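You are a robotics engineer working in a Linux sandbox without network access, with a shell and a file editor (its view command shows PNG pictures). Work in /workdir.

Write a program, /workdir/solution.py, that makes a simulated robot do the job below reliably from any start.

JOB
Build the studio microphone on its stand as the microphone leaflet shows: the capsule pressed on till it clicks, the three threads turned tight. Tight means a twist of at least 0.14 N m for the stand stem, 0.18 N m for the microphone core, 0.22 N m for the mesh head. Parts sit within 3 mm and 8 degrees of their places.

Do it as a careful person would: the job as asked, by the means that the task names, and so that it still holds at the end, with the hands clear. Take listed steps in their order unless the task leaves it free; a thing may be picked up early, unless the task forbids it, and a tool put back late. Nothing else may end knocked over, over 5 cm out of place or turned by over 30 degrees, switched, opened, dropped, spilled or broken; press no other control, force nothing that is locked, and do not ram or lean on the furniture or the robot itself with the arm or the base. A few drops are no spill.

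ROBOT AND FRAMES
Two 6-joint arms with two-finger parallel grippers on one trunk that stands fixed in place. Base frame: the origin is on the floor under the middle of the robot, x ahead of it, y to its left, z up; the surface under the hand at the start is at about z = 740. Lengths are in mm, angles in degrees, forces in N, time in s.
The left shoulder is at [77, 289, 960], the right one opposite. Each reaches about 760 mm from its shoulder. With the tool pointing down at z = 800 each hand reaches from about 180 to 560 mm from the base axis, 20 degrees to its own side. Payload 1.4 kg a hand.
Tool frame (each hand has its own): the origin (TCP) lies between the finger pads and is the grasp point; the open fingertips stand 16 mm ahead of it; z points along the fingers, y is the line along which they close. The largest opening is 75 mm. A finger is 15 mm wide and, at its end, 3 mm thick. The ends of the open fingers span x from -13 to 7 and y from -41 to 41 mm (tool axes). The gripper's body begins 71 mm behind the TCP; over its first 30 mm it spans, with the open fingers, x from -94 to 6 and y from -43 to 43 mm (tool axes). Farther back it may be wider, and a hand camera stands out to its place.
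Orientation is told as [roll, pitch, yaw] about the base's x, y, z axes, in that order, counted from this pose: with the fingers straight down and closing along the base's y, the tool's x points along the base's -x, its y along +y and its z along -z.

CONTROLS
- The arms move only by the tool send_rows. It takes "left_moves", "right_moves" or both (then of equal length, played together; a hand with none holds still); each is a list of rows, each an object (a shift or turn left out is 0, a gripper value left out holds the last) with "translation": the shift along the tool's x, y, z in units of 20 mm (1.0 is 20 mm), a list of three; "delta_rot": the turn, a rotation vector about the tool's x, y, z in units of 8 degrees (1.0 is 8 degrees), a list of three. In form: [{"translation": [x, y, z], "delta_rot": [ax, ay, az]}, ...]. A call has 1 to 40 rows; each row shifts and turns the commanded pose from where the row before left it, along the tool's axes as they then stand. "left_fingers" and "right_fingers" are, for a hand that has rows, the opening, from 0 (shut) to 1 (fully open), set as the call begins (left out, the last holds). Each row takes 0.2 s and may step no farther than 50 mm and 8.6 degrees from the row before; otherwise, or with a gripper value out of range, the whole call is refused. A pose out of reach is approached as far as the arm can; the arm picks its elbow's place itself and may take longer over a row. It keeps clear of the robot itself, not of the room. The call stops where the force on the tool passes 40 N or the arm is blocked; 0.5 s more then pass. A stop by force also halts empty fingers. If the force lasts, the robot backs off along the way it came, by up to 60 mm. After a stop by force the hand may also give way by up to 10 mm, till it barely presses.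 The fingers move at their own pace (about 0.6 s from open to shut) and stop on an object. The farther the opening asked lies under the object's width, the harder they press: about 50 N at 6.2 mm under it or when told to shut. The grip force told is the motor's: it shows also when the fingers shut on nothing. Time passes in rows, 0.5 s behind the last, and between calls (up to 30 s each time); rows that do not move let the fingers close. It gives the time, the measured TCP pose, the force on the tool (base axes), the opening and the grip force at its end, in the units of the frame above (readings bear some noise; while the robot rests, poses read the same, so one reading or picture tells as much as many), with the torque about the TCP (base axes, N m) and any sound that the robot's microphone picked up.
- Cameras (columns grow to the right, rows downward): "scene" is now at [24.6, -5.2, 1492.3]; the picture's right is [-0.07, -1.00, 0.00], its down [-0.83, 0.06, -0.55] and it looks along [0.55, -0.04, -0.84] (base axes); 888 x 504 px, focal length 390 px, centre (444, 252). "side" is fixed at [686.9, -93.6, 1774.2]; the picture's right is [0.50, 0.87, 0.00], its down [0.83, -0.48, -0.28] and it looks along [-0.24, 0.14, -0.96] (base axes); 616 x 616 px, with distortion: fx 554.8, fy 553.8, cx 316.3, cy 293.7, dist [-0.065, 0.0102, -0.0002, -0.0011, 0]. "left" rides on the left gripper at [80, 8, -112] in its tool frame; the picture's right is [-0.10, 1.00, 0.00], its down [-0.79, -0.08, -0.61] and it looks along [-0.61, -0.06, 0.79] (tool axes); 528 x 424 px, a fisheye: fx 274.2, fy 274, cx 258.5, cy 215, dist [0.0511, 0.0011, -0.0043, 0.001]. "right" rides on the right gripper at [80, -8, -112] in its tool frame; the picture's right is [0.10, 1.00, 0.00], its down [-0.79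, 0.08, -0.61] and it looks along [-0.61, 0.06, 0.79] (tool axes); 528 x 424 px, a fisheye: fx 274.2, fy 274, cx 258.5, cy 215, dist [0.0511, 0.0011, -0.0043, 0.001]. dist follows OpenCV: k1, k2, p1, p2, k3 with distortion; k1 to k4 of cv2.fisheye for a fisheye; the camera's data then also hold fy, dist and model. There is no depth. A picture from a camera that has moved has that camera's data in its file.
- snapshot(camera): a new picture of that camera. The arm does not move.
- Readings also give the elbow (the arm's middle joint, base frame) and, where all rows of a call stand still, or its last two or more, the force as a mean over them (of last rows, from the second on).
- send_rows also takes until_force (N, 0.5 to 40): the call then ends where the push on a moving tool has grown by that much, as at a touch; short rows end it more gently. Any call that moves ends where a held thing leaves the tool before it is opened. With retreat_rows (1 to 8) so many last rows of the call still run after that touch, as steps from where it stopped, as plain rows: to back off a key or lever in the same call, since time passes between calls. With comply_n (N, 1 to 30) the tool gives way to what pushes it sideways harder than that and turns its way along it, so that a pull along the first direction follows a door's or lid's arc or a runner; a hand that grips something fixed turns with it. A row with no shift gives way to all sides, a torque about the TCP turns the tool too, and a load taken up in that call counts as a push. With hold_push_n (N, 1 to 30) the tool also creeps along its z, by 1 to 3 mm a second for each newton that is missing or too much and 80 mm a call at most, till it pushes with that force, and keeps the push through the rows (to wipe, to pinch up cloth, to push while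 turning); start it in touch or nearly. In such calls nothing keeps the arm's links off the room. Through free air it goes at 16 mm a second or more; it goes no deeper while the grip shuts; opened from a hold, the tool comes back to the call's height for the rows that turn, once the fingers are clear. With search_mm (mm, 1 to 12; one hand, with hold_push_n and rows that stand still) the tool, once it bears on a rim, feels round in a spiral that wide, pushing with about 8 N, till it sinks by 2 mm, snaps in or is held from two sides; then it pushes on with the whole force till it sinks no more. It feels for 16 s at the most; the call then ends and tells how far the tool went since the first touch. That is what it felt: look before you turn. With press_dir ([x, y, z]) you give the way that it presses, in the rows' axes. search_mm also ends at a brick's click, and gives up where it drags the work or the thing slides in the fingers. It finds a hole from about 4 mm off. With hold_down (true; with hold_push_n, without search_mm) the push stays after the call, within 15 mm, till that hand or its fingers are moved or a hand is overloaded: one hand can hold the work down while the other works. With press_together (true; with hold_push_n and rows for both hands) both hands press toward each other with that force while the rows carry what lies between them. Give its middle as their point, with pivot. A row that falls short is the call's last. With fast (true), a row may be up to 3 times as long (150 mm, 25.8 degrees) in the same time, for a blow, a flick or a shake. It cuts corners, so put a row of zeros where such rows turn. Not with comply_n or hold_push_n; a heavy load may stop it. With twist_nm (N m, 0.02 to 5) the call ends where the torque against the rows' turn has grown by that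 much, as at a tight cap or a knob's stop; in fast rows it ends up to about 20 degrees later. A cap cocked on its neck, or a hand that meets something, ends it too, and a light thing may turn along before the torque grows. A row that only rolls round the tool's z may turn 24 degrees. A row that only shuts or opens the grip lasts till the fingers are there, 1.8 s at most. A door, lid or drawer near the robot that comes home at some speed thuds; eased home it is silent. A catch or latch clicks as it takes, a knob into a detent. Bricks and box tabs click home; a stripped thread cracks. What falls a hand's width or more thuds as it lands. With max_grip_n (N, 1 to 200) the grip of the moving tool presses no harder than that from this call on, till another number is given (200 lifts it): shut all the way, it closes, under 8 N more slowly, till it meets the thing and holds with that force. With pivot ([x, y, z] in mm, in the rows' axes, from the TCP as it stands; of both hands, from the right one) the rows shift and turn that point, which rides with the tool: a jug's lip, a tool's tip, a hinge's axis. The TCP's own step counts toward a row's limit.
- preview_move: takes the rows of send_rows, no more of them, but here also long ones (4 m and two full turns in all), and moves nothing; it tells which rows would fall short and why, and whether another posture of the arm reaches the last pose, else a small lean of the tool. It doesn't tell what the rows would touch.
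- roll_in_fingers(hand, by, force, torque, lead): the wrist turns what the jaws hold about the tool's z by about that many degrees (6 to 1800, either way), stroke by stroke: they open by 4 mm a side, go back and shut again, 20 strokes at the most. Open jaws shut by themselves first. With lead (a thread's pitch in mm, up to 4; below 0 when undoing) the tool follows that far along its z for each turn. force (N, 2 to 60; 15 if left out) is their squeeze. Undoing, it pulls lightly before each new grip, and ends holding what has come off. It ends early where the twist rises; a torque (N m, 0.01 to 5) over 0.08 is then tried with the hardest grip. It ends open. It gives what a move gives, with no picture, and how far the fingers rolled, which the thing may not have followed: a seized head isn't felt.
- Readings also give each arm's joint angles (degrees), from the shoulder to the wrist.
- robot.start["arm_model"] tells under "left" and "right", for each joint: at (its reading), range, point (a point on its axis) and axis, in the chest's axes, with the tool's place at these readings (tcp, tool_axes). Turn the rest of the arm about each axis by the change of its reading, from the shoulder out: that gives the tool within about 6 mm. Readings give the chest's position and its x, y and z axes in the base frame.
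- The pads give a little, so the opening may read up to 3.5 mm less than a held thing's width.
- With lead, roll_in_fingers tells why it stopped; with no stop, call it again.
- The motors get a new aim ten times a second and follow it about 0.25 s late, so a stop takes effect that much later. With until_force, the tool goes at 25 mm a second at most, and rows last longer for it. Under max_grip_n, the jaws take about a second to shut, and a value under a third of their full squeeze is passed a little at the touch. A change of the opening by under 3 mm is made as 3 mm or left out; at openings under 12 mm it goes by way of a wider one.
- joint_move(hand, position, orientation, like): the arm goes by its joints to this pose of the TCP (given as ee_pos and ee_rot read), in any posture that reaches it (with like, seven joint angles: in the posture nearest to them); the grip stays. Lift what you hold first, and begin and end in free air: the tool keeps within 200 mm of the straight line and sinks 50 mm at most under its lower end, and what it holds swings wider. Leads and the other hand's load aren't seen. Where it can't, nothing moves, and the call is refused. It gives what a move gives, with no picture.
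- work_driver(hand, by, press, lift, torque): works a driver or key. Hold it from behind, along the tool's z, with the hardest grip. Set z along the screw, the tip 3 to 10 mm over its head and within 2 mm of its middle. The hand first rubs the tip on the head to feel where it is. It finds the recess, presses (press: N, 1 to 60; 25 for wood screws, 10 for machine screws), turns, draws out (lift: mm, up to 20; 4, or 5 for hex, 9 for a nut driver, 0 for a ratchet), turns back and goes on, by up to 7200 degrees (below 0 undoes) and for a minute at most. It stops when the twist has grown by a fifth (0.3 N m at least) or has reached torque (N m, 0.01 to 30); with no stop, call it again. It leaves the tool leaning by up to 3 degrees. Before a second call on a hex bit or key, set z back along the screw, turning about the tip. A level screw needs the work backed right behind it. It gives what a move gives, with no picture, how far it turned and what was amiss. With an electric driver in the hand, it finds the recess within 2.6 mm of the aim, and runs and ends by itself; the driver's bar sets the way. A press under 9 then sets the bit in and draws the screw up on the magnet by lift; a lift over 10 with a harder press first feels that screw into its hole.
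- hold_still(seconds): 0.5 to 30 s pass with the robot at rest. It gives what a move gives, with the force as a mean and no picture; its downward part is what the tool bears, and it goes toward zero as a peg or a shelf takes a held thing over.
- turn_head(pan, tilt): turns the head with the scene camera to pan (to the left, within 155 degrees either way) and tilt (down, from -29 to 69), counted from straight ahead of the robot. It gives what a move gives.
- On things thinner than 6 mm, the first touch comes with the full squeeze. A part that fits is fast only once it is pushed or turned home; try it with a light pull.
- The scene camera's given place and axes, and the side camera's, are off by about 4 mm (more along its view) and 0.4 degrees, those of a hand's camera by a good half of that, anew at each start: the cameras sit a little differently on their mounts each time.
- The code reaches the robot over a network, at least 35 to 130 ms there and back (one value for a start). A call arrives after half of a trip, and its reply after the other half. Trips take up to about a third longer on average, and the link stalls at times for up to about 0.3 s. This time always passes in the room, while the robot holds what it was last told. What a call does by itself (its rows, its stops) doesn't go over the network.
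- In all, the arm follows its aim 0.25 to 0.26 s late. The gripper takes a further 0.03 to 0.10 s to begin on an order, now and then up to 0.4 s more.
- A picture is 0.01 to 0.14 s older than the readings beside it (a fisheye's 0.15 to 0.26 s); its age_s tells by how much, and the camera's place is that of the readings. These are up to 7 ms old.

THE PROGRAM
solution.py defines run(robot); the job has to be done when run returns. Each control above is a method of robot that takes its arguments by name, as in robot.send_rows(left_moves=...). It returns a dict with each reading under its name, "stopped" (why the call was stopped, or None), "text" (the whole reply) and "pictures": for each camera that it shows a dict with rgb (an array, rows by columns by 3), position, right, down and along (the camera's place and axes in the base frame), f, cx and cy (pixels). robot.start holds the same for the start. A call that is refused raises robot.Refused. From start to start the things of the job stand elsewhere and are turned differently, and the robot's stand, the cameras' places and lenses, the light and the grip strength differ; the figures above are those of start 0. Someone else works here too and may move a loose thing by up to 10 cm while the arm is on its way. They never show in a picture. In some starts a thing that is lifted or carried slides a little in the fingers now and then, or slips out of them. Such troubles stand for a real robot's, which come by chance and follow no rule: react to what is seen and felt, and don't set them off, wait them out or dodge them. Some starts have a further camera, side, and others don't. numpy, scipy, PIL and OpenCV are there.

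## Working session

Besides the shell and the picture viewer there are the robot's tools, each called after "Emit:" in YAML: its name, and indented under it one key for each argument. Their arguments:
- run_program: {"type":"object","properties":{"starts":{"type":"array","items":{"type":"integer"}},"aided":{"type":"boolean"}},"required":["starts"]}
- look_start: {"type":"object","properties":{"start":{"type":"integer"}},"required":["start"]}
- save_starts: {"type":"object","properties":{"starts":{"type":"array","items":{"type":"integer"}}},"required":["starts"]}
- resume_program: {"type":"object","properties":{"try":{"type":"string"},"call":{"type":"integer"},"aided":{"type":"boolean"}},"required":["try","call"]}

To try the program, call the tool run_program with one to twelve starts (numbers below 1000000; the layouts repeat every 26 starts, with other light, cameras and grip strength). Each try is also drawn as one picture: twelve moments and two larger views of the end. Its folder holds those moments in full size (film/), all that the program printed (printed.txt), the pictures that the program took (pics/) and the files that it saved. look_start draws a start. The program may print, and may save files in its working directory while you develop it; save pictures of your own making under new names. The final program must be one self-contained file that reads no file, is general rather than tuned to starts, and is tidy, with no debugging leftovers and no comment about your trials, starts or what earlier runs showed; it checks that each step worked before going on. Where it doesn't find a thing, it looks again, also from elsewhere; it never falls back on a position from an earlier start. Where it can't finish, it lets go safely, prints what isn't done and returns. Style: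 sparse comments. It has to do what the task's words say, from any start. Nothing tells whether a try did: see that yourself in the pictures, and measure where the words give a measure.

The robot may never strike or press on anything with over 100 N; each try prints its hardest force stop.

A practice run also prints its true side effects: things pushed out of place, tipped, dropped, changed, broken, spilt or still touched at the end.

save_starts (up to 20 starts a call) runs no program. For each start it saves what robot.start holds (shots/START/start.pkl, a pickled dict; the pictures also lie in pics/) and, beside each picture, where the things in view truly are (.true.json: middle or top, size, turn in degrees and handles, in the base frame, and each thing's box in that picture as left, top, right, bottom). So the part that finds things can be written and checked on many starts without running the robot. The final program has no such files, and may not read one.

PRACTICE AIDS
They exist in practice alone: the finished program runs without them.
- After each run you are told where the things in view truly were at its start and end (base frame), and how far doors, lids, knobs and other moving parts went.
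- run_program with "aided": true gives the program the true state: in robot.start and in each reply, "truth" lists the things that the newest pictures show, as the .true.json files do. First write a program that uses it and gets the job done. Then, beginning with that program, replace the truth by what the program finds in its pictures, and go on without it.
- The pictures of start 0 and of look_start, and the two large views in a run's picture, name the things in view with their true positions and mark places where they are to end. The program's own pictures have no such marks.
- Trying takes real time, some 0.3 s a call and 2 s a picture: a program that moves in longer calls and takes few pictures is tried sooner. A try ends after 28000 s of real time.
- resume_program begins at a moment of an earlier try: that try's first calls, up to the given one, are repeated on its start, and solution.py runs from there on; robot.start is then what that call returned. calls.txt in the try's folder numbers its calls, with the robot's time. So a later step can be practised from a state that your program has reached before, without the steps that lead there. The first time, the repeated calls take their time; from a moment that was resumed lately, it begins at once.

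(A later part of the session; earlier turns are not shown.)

```bash
cd /workdir; cat src/37_sight.py
```

```text
# ---------------------------------------------------------------- finding parts

# Where parts may lie, in the board's frame.
AREA_LOW, AREA_HIGH = np.array([-183.0, -340]), np.array([330.0, 630])
Find = namedtuple("Find", "part pose score colour edges seen halo")


def hidden(points, eye, solids):
    """Which points the solids hide from the eye."""
    steps = np.r_[1, 2.5, 5, 8, np.arange(12, 60, 6), np.arange(60, 300, 8)]
    rays = points[:, None] + np.minimum(steps, norm(eye - points)[:, None])[..., None] * unit(eye - points)[:, None]
    return clearance(rays, np.zeros(len(steps)), [solid._replace(pad=0) for solid in solids], 0.0) < -0.3


def line_median(top, valid, axis):
    """Medians of the valid cells in long runs along one axis of a top view."""
    values = np.moveaxis(np.where(valid[..., None], top, np.inf), axis, -1)
    values = np.pad(values, [(0, 0), (0, 0), (48, 48)], constant_values=np.inf)
    runs = np.sort(np.lib.stride_tricks.sliding_window_view(values, 97, -1)[..., ::4], -1)
    middle = np.take_along_axis(runs, np.isfinite(runs).sum(-1, keepdims=True) // 2 % 25, -1)[..., 0]
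    return np.moveaxis(np.nan_to_num(middle, posinf=9), -1, axis)


def log_density(offsets, spread):
    return -(2.5 * np.log1p((offsets / spread) ** 2 / 4) + np.log(spread)).sum(-1)


def weigh_looks(view, board, fixtures):
    """Notes in the view, for each pixel and look, how much likelier that look is than the bare table or board."""
    white = board_colour(view, board)
    view.odds = np.zeros(view.green.shape + (len(LOOKS),), np.float32)
    if white is None:
        return
    log = view.log - white.astype(np.float32)
    colour = np.dstack([log[..., 0] - log[..., 1], log[..., 2] - log[..., 1], log.mean(-1)])
    raw = np.log(view.rgb.mean(-1) + 14)
    grain = cv2.medianBlur(cv2.GaussianBlur(np.abs(raw - cv2.medianBlur(raw, 5)), (0, 0), 1.2), 3)
    uv = view.pixel_grid()
    top, low = (carry(inverse(board), view.ground(uv, z))[..., :2] for z in (BOARD_Z, TABLE_Z))
    blur = 1.5 + 1.5 * norm(view.eye - board[:3, 3]) / view.focal[0]
    green = (np.abs(top) < BOARD_HALF - blur).all(-1)
    table = ((np.abs(top) > BOARD_HALF + blur).any(-1) & (np.abs(low) > BOARD_HALF + blur).any(-1)
             & ((low > AREA_LOW) & (low < AREA_HIGH)).all(-1))
    known = np.zeros_like(view.covered)
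    for solid in fixtures:
        view.shade(known, corners(solid), 1)
    free = view.inside(uv, 1) & (known == 0) & (green | table)
    if not free.any():
        return
    x, y = np.meshgrid(*[np.arange(a, b, 3) for a, b in zip(AREA_LOW, AREA_HIGH)], indexing="ij")
    cells = view.pixels(carry(board, np.stack([x, y, 0 * x + TABLE_Z - BOARD_Z], -1)))
    plan, valid = sample(colour, cells), view.inside(cells, 1) & (sample(np.float32(free & table), cells) == 1)
    at = (low[free] - AREA_LOW)[:, ::-1] / 3
    seen = np.c_[colour[free], np.maximum(0, grain[free] - np.median(grain[free]))]
    ground = -np.inf
    for axis in (0, 1):
        usual = sample(np.ascontiguousarray(line_median(plan, valid, axis)), at) * table[free, None]
        offsets = seen - np.pad(usual, [(0, 0), (0, 1)])
        dark, glare = np.clip(-offsets[:, 2:3], 0, 1.3), np.clip(offsets[:, 2:3], 0, 0.6)
        spread = np.array([0.03, 0.04, 0.09, 0.02])
        other = log_density(offsets + dark * [0, 0, 1, 0] - glare * [-0.15, 0.25, 1, 0],
                            spread + dark * [0.03, 0.06, 0, 0.02] + glare * [0.1, 0.15, 0, 0])
        ground = np.maximum(ground, np.maximum(log_density(offsets, spread), other - 2.2 - (dark + glare)[:, 0]))
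    for k, (mean, spread) in enumerate(LOOKS.values()):
        own = log_density(seen - mean, np.array(spread))
        view.odds[free, k] = np.clip(own - np.maximum(ground, 2), -3, 4)


def colour_score(view, part, poses, keep=slice(None)):
    """The evidence of the colours for each pose, and the area that faces the camera, both in mm2."""
    points, normals, looks = (values[keep] for values in part.skin)
    sight = unit(carry(inverse(poses), view.eye[None]) - points)
    area = np.maximum(dot(sight, normals), 0)
    uv = np.round(view.pixels(carry(poses, points))).astype(int)
    rows, columns = np.clip(uv[..., 1], 0, view.odds.shape[0] - 1), np.clip(uv[..., 0], 0, view.odds.shape[1] - 1)
    return (view.odds[rows, columns, looks] * area).sum(-1), area.sum(-1)


def edge_score(view, part, T, solids):
    """A function that tells how well the picture's edges follow the outline at poses near T, and its length."""
    eye = carry(inverse(T), view.eye[None])[0]
    scale = view.focal[0] / norm(eye)
    points, tangents, lengths = part.outline(eye, max(1.5, 2.5 / scale, part.radius / 10))
    world = carry(T, points)
    uv = view.pixels(world)
    along = (view.pixels(world + 0.1 * rotate(T, tangents)) - uv) / 0.1
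    seen = view.inside(uv, 3) & ~hidden(world, view.eye, solids + part.solids(0, T))
    points, weights, along = points[seen], (lengths * norm(along) / scale)[seen], unit(along[seen])

    def score(poses):
        if not len(points):
            return np.zeros(len(poses))
        uv = view.pixels(carry(poses, points))
        gx, gy = (sample(slope, uv) for slope in view.slopes)
        across = norm(gx * along[:, 1:] - gy * along[:, :1])
        stray = norm(gx * along[:, :1] + gy * along[:, 1:])
        return np.sqrt(np.maximum(across - stray, 0) + 0.004) @ weights

    return score, weights.sum() + 1e-6


def climb(score_near, place, spread, rounds=9, count=120):
    """Finds the best pose by drawing ever closer samples. place turns parameters into poses."""
    draw = np.random.default_rng(0)
    x, shape = np.zeros(len(spread)), np.diag(np.square(spread, dtype=float))
    for k in range(rounds):
        if k % 3 == 0:
            score = score_near(place(x[None])[0])
        trials = np.vstack([x, draw.multivariate_normal(x, shape, count)])
        best = trials[np.argsort(-score(place(trials), trials))[:count // 8]]
        weights = np.linspace(2, 0.2, len(best))
        shape = 0.25 * shape + 0.75 * np.einsum("n,ni,nj->ij", weights, best - x, best - x) / weights.sum()
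        x = weights @ best / weights.sum()
    return place(x[None])[0]


def likeness(views, part, T, solids):
    """A function that scores poses near T in all views, and the outline length and area that show."""
    terms = []
    for view in views:
        points = carry(T, part.skin[0])
        keep = view.inside(view.pixels(points), 1) & ~hidden(points, view.eye, solids)
        area = colour_score(view, part, T[None], keep)[1][0]
        terms.append((view, keep, area) + edge_score(view, part, T, solids))

    def parts_of(poses):
        return (sum(colour_score(view, part, poses, keep)[0] for view, keep, _, _, _ in terms),
                sum(edges(poses) - PLAIN_EDGE * length for _, _, _, edges, length in terms))

    return parts_of, sum(term[2] for term in terms) + 1e-6, sum(term[4] for term in terms)


PLAIN_EDGE, EDGE_WEIGHT = 0.2, 70


def surroundings(view, part, T):
    """The share of a band round the part's outline that is not bare ground."""
    inner, outer = np.zeros_like(view.covered), np.zeros_like(view.covered)
    scale = view.focal[0] / norm(T[:3, 3] - view.eye)
    for solid in part.solids(0, T):
        view.shade(inner, corners(solid), int(1 + 2 * scale))
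        view.shade(outer, corners(solid), int(2 + 7 * scale))
    return (view.odds[outer > inner].max(-1, initial=0) > 1).sum() / max(1, (outer > inner).sum())


def fit_resting(views, part, T, board, solids, reach, rounds=9, count=96):
    """The part's resting pose near T that suits the views best."""
    def score_near(T):
        parts_of = likeness(views, part, T, solids)[0]
        return lambda poses, _: np.array([1, EDGE_WEIGHT]) @ parts_of(poses)

    middle, axis = part.middle(T), T[:3, 2]
    inside = (BOARD_HALF - np.abs(carry(inverse(board), middle[None])[0, :2])).min()
    leaning = abs(inside) < np.hypot(part.radius, part.height / 2)
    upright = abs(axis[2]) > 0.7
    if upright and not leaning:
        axis, turns = Z * np.sign(axis[2]), [0, 0]
    elif upright:
        turns = [2.5 * reach, 2.5 * reach]
    else:
        turns = [3 * reach, 2.5 * reach if leaning else 1.5]
    pivots = np.array([X, Y] if upright else [Z, unit(np.cross(Z, axis))])

    def place(x):
        return part.rest(part.around(middle + x[:, :2] @ [X, Y], rotate(turn(x[:, 2:] @ pivots), axis)), board)

    T = climb(score_near, place, [reach, reach] + turns, rounds, count)
    parts_of, area, length = likeness(views, part, T, solids)
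    colour, edges = np.ravel(parts_of(T[None]))
    whole = sum(colour_score(view, part, T[None])[1][0] for view in views)
    halo = np.mean([surroundings(view, part, T) for view in views])
    return Find(part, T, colour + EDGE_WEIGHT * edges - 2 * halo * area, colour / area, edges / length, area / whole, halo)


def propose(view, part, board, solids, count):
    """Rough poses at which the colours suit the part."""
    step = max(5, part.radius / 2.5)
    x, y = grid(*[np.arange(a, b, step) for a, b in zip(AREA_LOW, AREA_HIGH)])
    floor = np.where((np.abs(np.c_[x, y]) < BOARD_HALF).all(1), BOARD_Z, TABLE_Z)
    places = carry(board, np.c_[x, y, floor - BOARD_Z + min(part.radius, part.height / 2)])
    out = np.vstack([np.zeros(3), heading(np.arange(0, 360, 45.0)) * 0.8 * part.radius])
    own = cv2.GaussianBlur(view.odds[..., np.unique(part.skin[2])].max(-1), (0, 0), 1.0)
    merit = np.maximum(sample(own, view.pixels(places[:, None] + out)), -0.5).mean(1)
    merit[(clearance(places[:, None], np.zeros(1), solids) < 2) | ~view.inside(view.pixels(places))] = 0
    best = np.argsort(-merit)[:min(400, (merit > 0.1).sum())]
    if not len(best):
        return []
    ways = heading(np.arange(0, 180 if part.either_way else 360, 22.5))
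    axes = np.vstack([Z, -Z, ways] if part.height > part.radius else [Z, Z + 0.7 * ways[::2], Z - 0.7 * ways[::2]])
    poses = part.around(places[best, None], axes[None])
    poses[..., 2, 3] += (floor[best, None] - part.lowest(poses)) * (part.height > part.radius)
    poses = poses.reshape(-1, 4, 4)
    scores = colour_score(view, part, poses, slice(None, None, 3))[0]
    found = []
    while len(found) < count and scores.max() > 0:
        T = poses[scores.argmax()]
        apart = norm(part.middle(poses) - part.middle(T)) / (part.radius + part.height / 2)
        alike = np.abs(poses[:, :3, 2] @ T[:3, 2]) if part.either_way else poses[:, :3, 2] @ T[:3, 2]
        scores[apart < 1] *= np.where(alike[apart < 1] > 0.5, 0, 0.7)
        found.append(T)
    return found


def overlap(a, b):
    return clearance(carry(a.pose, a.part.hull)[None], np.zeros(1), b.part.solids(0, b.pose))[0] < -3


def search(view, parts, board, solids):
    """Where the parts show in the view; each place goes to the part that explains it best."""
    finds = []
    for part in parts:
        starts = propose(view, part, board, solids[2:], 7 if part.height > part.radius else 2)
        if part.pose is not None and view.inside(view.pixels(part.middle()[None]))[0]:
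            starts.append(part.pose)
        rough = [fit_resting([view], part, T, board, solids, 4, 6, 64) for T in starts]
        finds += [fit_resting([view], part, find.pose, board, solids, 1.5, 6, 64)
                  for find in sorted(rough, key=lambda find: -find.score)[:3]]
    chosen = []
    for find in sorted(finds, key=lambda find: -find.score):
        if not any(find.part is other.part or overlap(find, other) or overlap(other, find) for other in chosen):
            chosen.append(find)
    return chosen
```

```bash
cd /workdir; cat src/40_arm.py; cat dev.py data.py t18.py build.py collect.py
```

```text
# ---------------------------------------------------------------- arms

STIFFNESS = np.radians([80, 80, 80, 10, 10, 10])
FRICTION = np.array([0.22, 0.3, 0.3, 0.2, 0.2, 0.22])
DEAD_BAND = np.array([0.07, 0.07, 0.08, 0.15, 0.2, 0.4])
FINGER_RIDGE = np.array([[5.8, 3.5, 12], [5.8, 4.2, 7.5], [5.8, 5.3, 0.7], [5.8, 7.7, -12.2], [5.8, 9.5, -17.4],
                         [5.8, 13.7, -27], [5.8, 17.2, -35.8], [5.8, 21.9, -47]])
FINGER_BACK = np.array([[-3, 0.3, 15.2], [-8.1, 0.3, 13.2], [-13.5, 0.3, 7.3], [-21.7, 0.45, -1.6], [-28.7, 0.9, -11],
                        [-36.3, 1.4, -19.9]])
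CAMERA_PLACE = np.array([79.5, 7.8, -111.9])
CAMERA_AXES = np.array([[-0.0976, -0.7872, -0.609], [0.9952, -0.0771, -0.0598], [0.0001, -0.6119, 0.791]])


def finger_outline(opening):
    edges = []
    for sign in (1, -1):
        for line, outward in ((FINGER_RIDGE, sign * Y), (FINGER_BACK, Z - 3 * sign * Y)):
            points, tangents = polyline((line + [0, opening / 2, 0]) * [1, sign, 1], 3)
            edges.append((points, tangents, np.tile(unit(outward), (len(points), 1)), np.zeros(len(points), bool)))
    return tuple(map(np.concatenate, zip(*edges)))


class Calibration:
    """How the hand and its camera truly lie for given readings, as a Kalman filter fed by pictures."""

    OFFSET, ROOT, SAG, MOUNT, LOCAL = slice(0, 6), slice(6, 9), slice(9, 13), slice(13, 19), slice(19, 25)
    SPREAD = np.r_[1, 1, 1, 1.8, 1.8, 2, 7, 7, 5, 0.05, 0.1, 0.3, 0.3, 2.2, 2.2, 2.2, 0.3, 0.3, 0.3,
                   0.8, 0.8, 1.0, 0.2, 0.2, 0.25]
    PLAY = 0.12

    def __init__(self, chain, side):
        self.chain = chain
        self.x = np.zeros(len(self.SPREAD))
        self.x[self.SAG] = 0.02, 0.1, 0.1, 0
        self.P = np.diag(self.SPREAD ** 2)
        self.slack = 0.0
        mirror = np.array([1, 1 if side == "left" else -1, 1])
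        axes = mirror[:, None] * CAMERA_AXES * [mirror[1], 1, 1]
        self.nominal_mount = pose(Rotation.from_matrix(axes).as_matrix(), CAMERA_PLACE * mirror)

    def _bend(self, q, x):
        bend = x[..., self.OFFSET].copy() + 0 * q
        bend[..., 0] -= self.slack
        bend[..., 1:5] += x[..., self.SAG] * self.chain.gravity(q)
        return bend

    def tool(self, q, x=None):
        x = self.x if x is None else x
        return nudge(shift(x[..., self.ROOT]) @ self.chain.tool(q + self._bend(q, x)), x[..., self.LOCAL])

    def joints(self, T):
        """The readings at which the tool truly has the poses T."""
        true = self.chain.joints(shift(-self.x[self.ROOT]) @ nudge(T, -self.x[self.LOCAL]))
        return true - self._bend(np.nan_to_num(true) - self.x[self.OFFSET], self.x)

    def mount(self, x=None):
        return nudge(self.nominal_mount, (self.x if x is None else x)[..., self.MOUNT])

    def moved(self, change):
        self.slack = np.clip(self.slack + change[0], -self.PLAY, self.PLAY)
        keep = np.ones(len(self.x))
        keep[self.LOCAL] = np.exp(-norm(change) / 40 - 0.02)
        self.x *= keep
        self.P = self.P * np.outer(keep, keep) + np.diag((1 - keep ** 2) * self.SPREAD ** 2)

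    def _learn(self, view, camera, locate, least, loose=()):
        view.T = camera(self.x)
        J = step_between(view.T, camera(self.x + 0.01 * np.eye(len(self.x)))).T / 0.01
        before = np.diag(np.r_[np.zeros(6), loose] ** 2)
        before[:6, :6] = J @ self.P @ J.T
        step, after, matched, is_loose = locate(before)
        good = matched.sum() >= least and step @ np.linalg.solve(before, step) < 40
        if good:
            gain = self.P @ J.T @ np.linalg.inv(before[:6, :6])
            self.x = self.x + gain @ step[:6]
            self.P = self.P - gain @ (before - after)[:6, :6] @ gain.T
        view.T = camera(self.x)
        return (step[6:], np.sqrt(np.trace(after[6:, 6:])), (matched & is_loose).sum()) if good else None

    def learn_mount(self, view, opening):
        return self._learn(view, self.mount, lambda spread: view.locate(
            lambda: finger_outline(opening), -view.bright, -np.inf, spread), 45)

    def learn_place(self, view, q, board, base, doubt):
        """Learns from the board's edges. Gives the base's shift, the doubt left and its edges matched, or None."""
        return self._learn(view, lambda x: self.tool(q, x) @ self.mount(x),
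                           lambda spread: locate_on_board(view, board, base, spread), 30, [doubt, doubt])


class Arm:
    """One arm with its hand. Poses handed in and out are true ones; the calibration stands between."""

    def __init__(self, robot, side):
        self.robot, self.side = robot, side
        self.chain = Chain(robot.start, side)
        self.model = Calibration(self.chain, side)
        self.q, self.load = None, np.zeros((0, 4))
        self.read(robot.start)
        self.command = self.q.copy()

    def read(self, reply):
        side = self.side
        R = Rotation.from_euler("xyz", reply[side + "_ee_rot"], degrees=True).as_matrix() @ TOOL_DOWN
        q = self.chain.joints(pose(R, reply[side + "_ee_pos"]))
        if self.q is not None:
            self.model.moved(q - self.q)
        self.q, self.reply = q, reply
        self.opening = reply[side + "_gripper_width"]
        self.force = np.array(reply[side + "_wrist_force"])
        self.torque = np.array(reply[side + "_moment"])

    @property
    def pose(self):
        return self.model.tool(self.q)

    def run(self, commands, opening=None, **options):
        """Plays joint commands, one a row. False where the robot cut them short."""
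        commands = np.array(commands)
        if np.isnan(commands).any():
            raise Trouble("a pose is out of reach")
        if opening is not None:
            options[self.side + "_fingers"] = float(np.clip(opening / 75, 0, 1))
        for first in range(0, len(commands), 40):
            chunk = np.vstack([self.command, commands[first:first + 40]])
            poses = self.chain.tool(chunk)
            steps = inverse(poses[:-1]) @ poses[1:]
            rows = [{"translation": (D[:3, 3] / 20).tolist(), "delta_rot": (turn_vector(D[:3, :3]) / 8).tolist()}
                    for D in steps]
            self.read(self.robot.send_rows(**{self.side + "_moves": rows}, **options))
            self.command = chunk[-1]
            if self.reply["stopped"] or any(key.startswith(self.side + " hand out of reach") for key in self.reply):
                self.command = self.q.copy()
                return False
        return True

    def follow(self, waypoints, speed=1.0, **options):
        """Moves through joint waypoints, easing in and out."""
        q = np.vstack([self.command, waypoints])
        if np.isnan(q).any():
            raise Trouble("a pose is out of reach")
        q = np.vstack([np.linspace(a, b, int(np.abs(b - a).max()) + 2)[1:] for a, b in zip(q, q[1:])])
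        q = np.vstack([self.command, q])
        poses = self.chain.tool(q)
        steps = step_between(poses[:-1], poses[1:])
        cost = np.max([norm(steps[:, :3]) / 38, norm(steps[:, 3:]) / 7.5, np.abs(np.diff(q, axis=0)).max(1) / 9], 0)
        time = np.r_[0, np.cumsum(cost / speed + 1e-9)]
        n = int(np.ceil(time[-1] + min(2, 2 * time[-1])))
        pace = np.minimum(1, np.minimum(np.arange(1, n + 1), np.arange(n, 0, -1)) / 2.9)
        at = np.cumsum(pace) / pace.sum() * time[-1]
        return self.run(np.array([np.interp(at, time, joint) for joint in q.T]).T, **options)

    def line(self, target, speed=1.0, **options):
        return self.follow(self.model.joints(straight(self.pose, target)), speed, **options)

    def settle(self, target, within=0.6, rounds=5):
        """Trims the command, past the joints' friction, till the readings show the tool at the target."""
        for _ in range(rounds):
            miss = step_between(self.pose, target)
            if norm(miss[:3]) < within and norm(miss[3:]) < within:
                break
            error, lead = self.model.joints(target) - self.q, self.command - self.q
            way = np.sign(error)
            lead = np.where(np.abs(error) > DEAD_BAND * within, way * np.maximum(way * lead, FRICTION) + error, lead)
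            self.follow([self.q + lead], 0.5)

    def lean(self, q, force, torque=(0, 0, 0)):
        """The lead of the command with which the tool exerts this force (N) and torque (N m)."""
        return self.chain.jacobian(q).T @ np.r_[np.degrees(force) / 1000, torque] / STIFFNESS

    @property
    def effort(self):
        """Force and torque that the tool exerts, from how far the joints trail their command."""
        wrench = np.linalg.solve(self.chain.jacobian(self.q).T, STIFFNESS * (self.command - self.q))
        return np.r_[np.radians(wrench[:3]) * 1000, wrench[3:]]

    def fingers(self, opening, **options):
        rows = 1 + int(abs(opening - self.opening) / 15)
        return self.run([self.command] * rows, opening, **options)

    def snapshot(self):
        view = View(self.robot.snapshot(camera=self.side)["pictures"][self.side])
        view.T = self.pose @ self.model.mount()
        return view

    def gap(self, q, solids, opening=None, load=None):
        """Clearance of the forearm, the hand and its load at the joint angles q (n, 6)."""
        balls = np.vstack([hand_balls(self.opening if opening is None else opening),
                           self.load if load is None else load])
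        _, elbow, fourth, _, _ = self.chain.links(q)
        links = np.stack([fourth, (2 * fourth + elbow) / 3], 1)
        return np.minimum(clearance(carry(self.model.tool(q), balls[:, :3]), balls[:, 3], solids),
                          clearance(links, np.array([55.0, 55.0]), solids))

    def _raised(self, q):
        """q, and postures that lift the hand from there and draw it back."""
        T, found = self.chain.tool(q), [q]
        for up, back in ((40, 0), (90, 0), (150, 20), (220, 60), (60, 80), (140, 140), (260, 160)):
            options = self.chain.joints(shift(up * Z - np.outer(back + np.arange(0, 200, 20), heading(q[0]))) @ T)
            found += list(options[self.chain.room(options) > 2][:1])
        return found

    def route(self, goal, solids):
        """Joint waypoints that lead to goal clear of the solids."""
        def between(a, b):
            return np.linspace(a, b, int(np.abs(b - a).max() / 2) + 2)

        def reached(end):
            least = min(self.gap(end[None], solids)[0], 12) - 1.5
            return [q for q in self._raised(end) if self.gap(between(end, q), solids).min() > least]

        pairs = [(a, b) for a in reached(self.q) for b in reached(goal)]
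        pairs.sort(key=lambda pair: norm(np.diff([self.q, *pair, goal], axis=0)).sum())
        for least in (25, 12, 4):
            for a, b in pairs:
                if self.gap(between(a, b), solids).min() > least:
                    return [a, b, goal]
        raise Trouble("the %s hand has no free way" % self.side)

    def travel(self, goal, solids, speed=1.0):
        if not self.follow(self.route(goal, solids), speed):
            raise Trouble("the %s hand was stopped on its way" % self.side)

    def vantage(self, point, distance, solids, shun=None):
        """Joint angles at which the camera has a free look at point; from another side than shun, if given."""
        side, rise, low = grid(np.arange(0, 360, 15.0), np.arange(20, 81, 10.0), np.array([6.0, 14, 22, 30]))
        sight = aim(side, 90 - rise)[..., 2]
        R = aim(side, 90 - rise + low - 37.7)
        T = pose(R, point - distance * sight - R @ self.model.mount()[:3, 3])
        q = self.model.joints(T)
        cost = norm(q - self.q) / 120 + np.abs(rise - 52) / 25 + np.abs(low - 15) / 25
        cost += np.maximum(0, 1 - self.chain.room(q) / 15)
        if shun is not None:
            cost += 2 * np.maximum(0, 1 - angle_between(sight, unit(point - shun)) / 50)
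        order = np.argsort(cost)
        order = order[self.chain.room(q[order]) > 4]
        rays = point - np.arange(40, distance, 10)[:, None] * sight[order, None]
        order = order[clearance(rays, np.zeros(rays.shape[1]), solids) > 10]
        order = order[self.gap(q[order], solids) > 22]
        return q[order[0]] if len(order) else None
import sys,pickle
sys.path.insert(0,'/workdir')
from mic import *
np.set_printoptions(precision=1,suppress=True,linewidth=200)
def truth(r):
    t=r.get('truth') or []
    if isinstance(t,dict): t=t['things']
    return {x['name']:x for x in t}
def tshow(r,*names):
    t=truth(r)
    return ' '.join('%s %s y%s t%s'%(n,x['centre'],x['yaw'],x['tilt']) for k,x in t.items() for n in names if n in k)
class Spy:
    def __init__(s,robot): s.r=robot; s.start=robot.start; s.Refused=robot.Refused; s.last={}; s.pics=[]
    def __getattr__(s,n):
        f=getattr(s.r,n)
        def g(**k):
            o=f(**k)
            if n=='snapshot': s.last=o
            return o
        return g
NAMES={'stand base':'microphone stand base','stand stem':'stand stem','rubber damper':'rubber damper','microphone core':'microphone core','sleeve':'microphone sleeve','trim ring':'trim ring','capsule':'microphone capsule','mesh head':'mesh head'}
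PARK={'left':[280,450,1000],'right':[280,-450,1000]}
def begin(robot):
    robot.joint_move(hand='right',position=PARK['right'],orientation=[0,0,0])
    r=robot.joint_move(hand='left',position=PARK['left'],orientation=[0,0,0])
    r=robot.turn_head(pan=0,tilt=58)
    pic=robot.snapshot(camera='scene')['pictures']['scene']
    board=find_board(View(pic))
    arms={}
    for h in('left','right'):
        a=Arm(robot,h); a.read(r); a.command=a.chain.joints(pose(TOOL_DOWN,PARK[h])); arms[h]=a
    return board,arms,pic
from dev import *
import glob
def load():
    out=[]
    for f in sorted(glob.glob('/workdir/runs/01[23]_start*/log.pkl')):
        d=pickle.load(open(f,'rb')); d['s']=int(f.split('start')[1].split('/')[0]); out.append(d)
    return out
def view(l):
    v=View(l['pic']); v.T=l['T'].copy(); return v
def crop(v,c,mm,size=300,draw=None):
    """virtual pinhole looking at c, up = world z"""
    z=unit(c-v.eye); x=unit(np.cross(z,Z)); y=np.cross(z,x)
    g=(np.arange(size)-size/2+.5)*mm/size
    P=c+g[None,:,None]*x+g[:,None,None]*y
    uv=v.pixels(P).astype(np.float32)
    im=cv2.remap(v.rgb,uv,None,cv2.INTER_CUBIC).clip(0,255)
    im=(255*(im/255)**.8)[...,::-1].astype(np.uint8).copy()
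    def px(p):
        d=p-v.eye; p=v.eye+d*(norm(c-v.eye)/dot(d,z))[...,None]
        return np.stack([dot(p-c,x),dot(p-c,y)],-1)*size/mm+size/2-.5
    return im,px
def sheet(ims,out,cols):
    ims=list(ims)
    while len(ims)%cols: ims.append(np.zeros_like(ims[0]))
    cv2.imwrite(out,np.vstack([np.hstack(ims[i:i+cols]) for i in range(0,len(ims),cols)]))
from data import *
import time,sys
D=load(); fits=pickle.load(open('fits.pkl','rb'))
def prep(d,l,parts):
    v=view(l); board=d['board']
    if l['cam']=='scene': v=View(l['pic']); find_board(v)
    else:
        for pc in hand_pieces(l['opening']): v.shade(v.covered,carry(l['tool'],pc),2)
    fx=parts[0].solids(0,board@shift([10,0,0]))+[box(board,[-54,-14,0],[-32,14,30],0),box(board,[68,-249,0],[76,-231,130],0),Solid(board@pose(about(Y,90),[72,-240,163]),(38,5),0)]+furniture(board)[2:4]
    weigh_looks(v,board,fx)
    return v,furniture(board)+fx
if __name__=='__main__':
  ims=[]
  for s,k in eval(sys.argv[1]):
    d=[d for d in D if d['s']==s][0]; l=d['log'][k]; parts=make_parts(); t=time.time()
    v,sol=prep(d,l,parts); t1=time.time()
    F=search(v,parts[1:],d['board'],sol); print(s,k,'%.1f %.1f'%(t1-t,time.time()-t1))
    im=v.rgb[...,::-1].astype(np.uint8).copy(); o=np.clip(v.odds.max(-1)*32+100,0,255).astype(np.uint8)[...,None].repeat(3,-1)
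    for f in F:
        c=np.array(l['truth'][NAMES[f.part.name]]['centre'])+d['off']; e=norm(f.part.middle(f.pose)-c)
        print('  %-16s err %5.1f tilt %3.0f/%3d score %5.0f col %.2f edge %.2f seen %.2f halo %.2f'%(f.part.name,e,angle_between(f.pose[:3,2],Z),l['truth'][NAMES[f.part.name]]['tilt'],f.score,f.colour,f.edges,f.seen,f.halo))
        for u in v.pixels(carry(f.pose,f.part.outline(carry(inverse(f.pose),v.eye[None])[0],5)[0])): cv2.circle(im,tuple(u.round().astype(int)),0,(255,0,255) if e<8 else (0,255,255),-1)
    if l['cam']=='scene': im,o=im[40:464,180:708],o[40:464,180:708]
    else: im,o=im[::-1,::-1],o[::-1,::-1]
    ims+=[im,o]
  sheet(ims,'pics/a.png',4)
import glob,sys
s=''.join(open(f).read() for f in sorted(glob.glob('/workdir/src/*.py')))
open('/workdir/mic.py','w').write(s)
if len(sys.argv)>1: open('/workdir/solution.py','w').write(s)
import sys
sys.path.insert(0,'/workdir')
from dev import *
def run(robot):
    robot=Spy(robot); np.set_printoptions(precision=1)
    board,arms,pic=begin(robot); tr=truth(robot.last); tr0=dict(truth(robot.start)); tr0.update(tr); tr=tr0
    off=board[:3,3]-(np.round(np.array(tr['pop shield']['centre'])+[-72,240,0],-1))*[1,1,0]-[0,0,752]; print(off)
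    log=[dict(cam='scene',pic=pic,truth=tr.copy(),T=View(pic).T)]
    base=board[:3,3]+[10,0,0]; parts=make_parts()
    def solids(skip=None):
        s=furniture(board)+[box(board,[62,-282,0],[82,-198,204],5)]
        for p in parts:
            t=tr.get(NAMES[p.name])
            if t is None or p is skip: continue
            c=np.array(t['centre'])+off
            s.append(Solid(shift(c),(p.radius if t['tilt']<45 else p.height/2+5,p.height/2 if t['tilt']<45 else p.radius),3))
        return s
    def look(a,what):
        r=robot.snapshot(camera=a.side); pic=r['pictures'][a.side]; v=View(pic); T=a.pose; tr.update(truth(r))
        g1=a.model.learn_mount(v,a.opening); g2=a.model.learn_place(v,a.q,board,base,1.0)
        if g1 is None or g2 is None: print(what,a.side,g1 is not None,g2 is not None)
        log.append(dict(cam=a.side,pic=pic,T=v.T.copy(),q=a.q,cmd=a.command,opening=a.opening,truth=tr.copy(),what=what,tool=a.pose))
    for h,sg in(('left',1),('right',-1)):
        a=arms[h]; mine=[p for p in parts[1:] if (tr[NAMES[p.name]]['centre'][1]>0)==(sg>0)]
        for y,d in((sg*170,400),(0,330)):
            q=a.vantage(board[:3,3]+[0,y,0],d,solids(parts[0]))
            if q is None: print('no vantage'); continue
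            a.travel(q,solids()); look(a,'survey')
        for p in mine:
            shun=None
            for d in(230,170):
                c=np.array(tr[NAMES[p.name]]['centre'])+off
                q=a.vantage(c,d,solids(p),shun)
                if q is None: print('no vantage',p.name,d); continue
                try: a.travel(q,solids())
                except Trouble as e: print(e,a.reply['text'][:300]); continue
                look(a,p.name); shun=log[-1]['T'][:3,3]
        a.travel(a.chain.joints(pose(TOOL_DOWN,PARK[h])),solids())
    pickle.dump(dict(start=robot.start,board=board,off=off,log=log),open('log.pkl','wb'))
```

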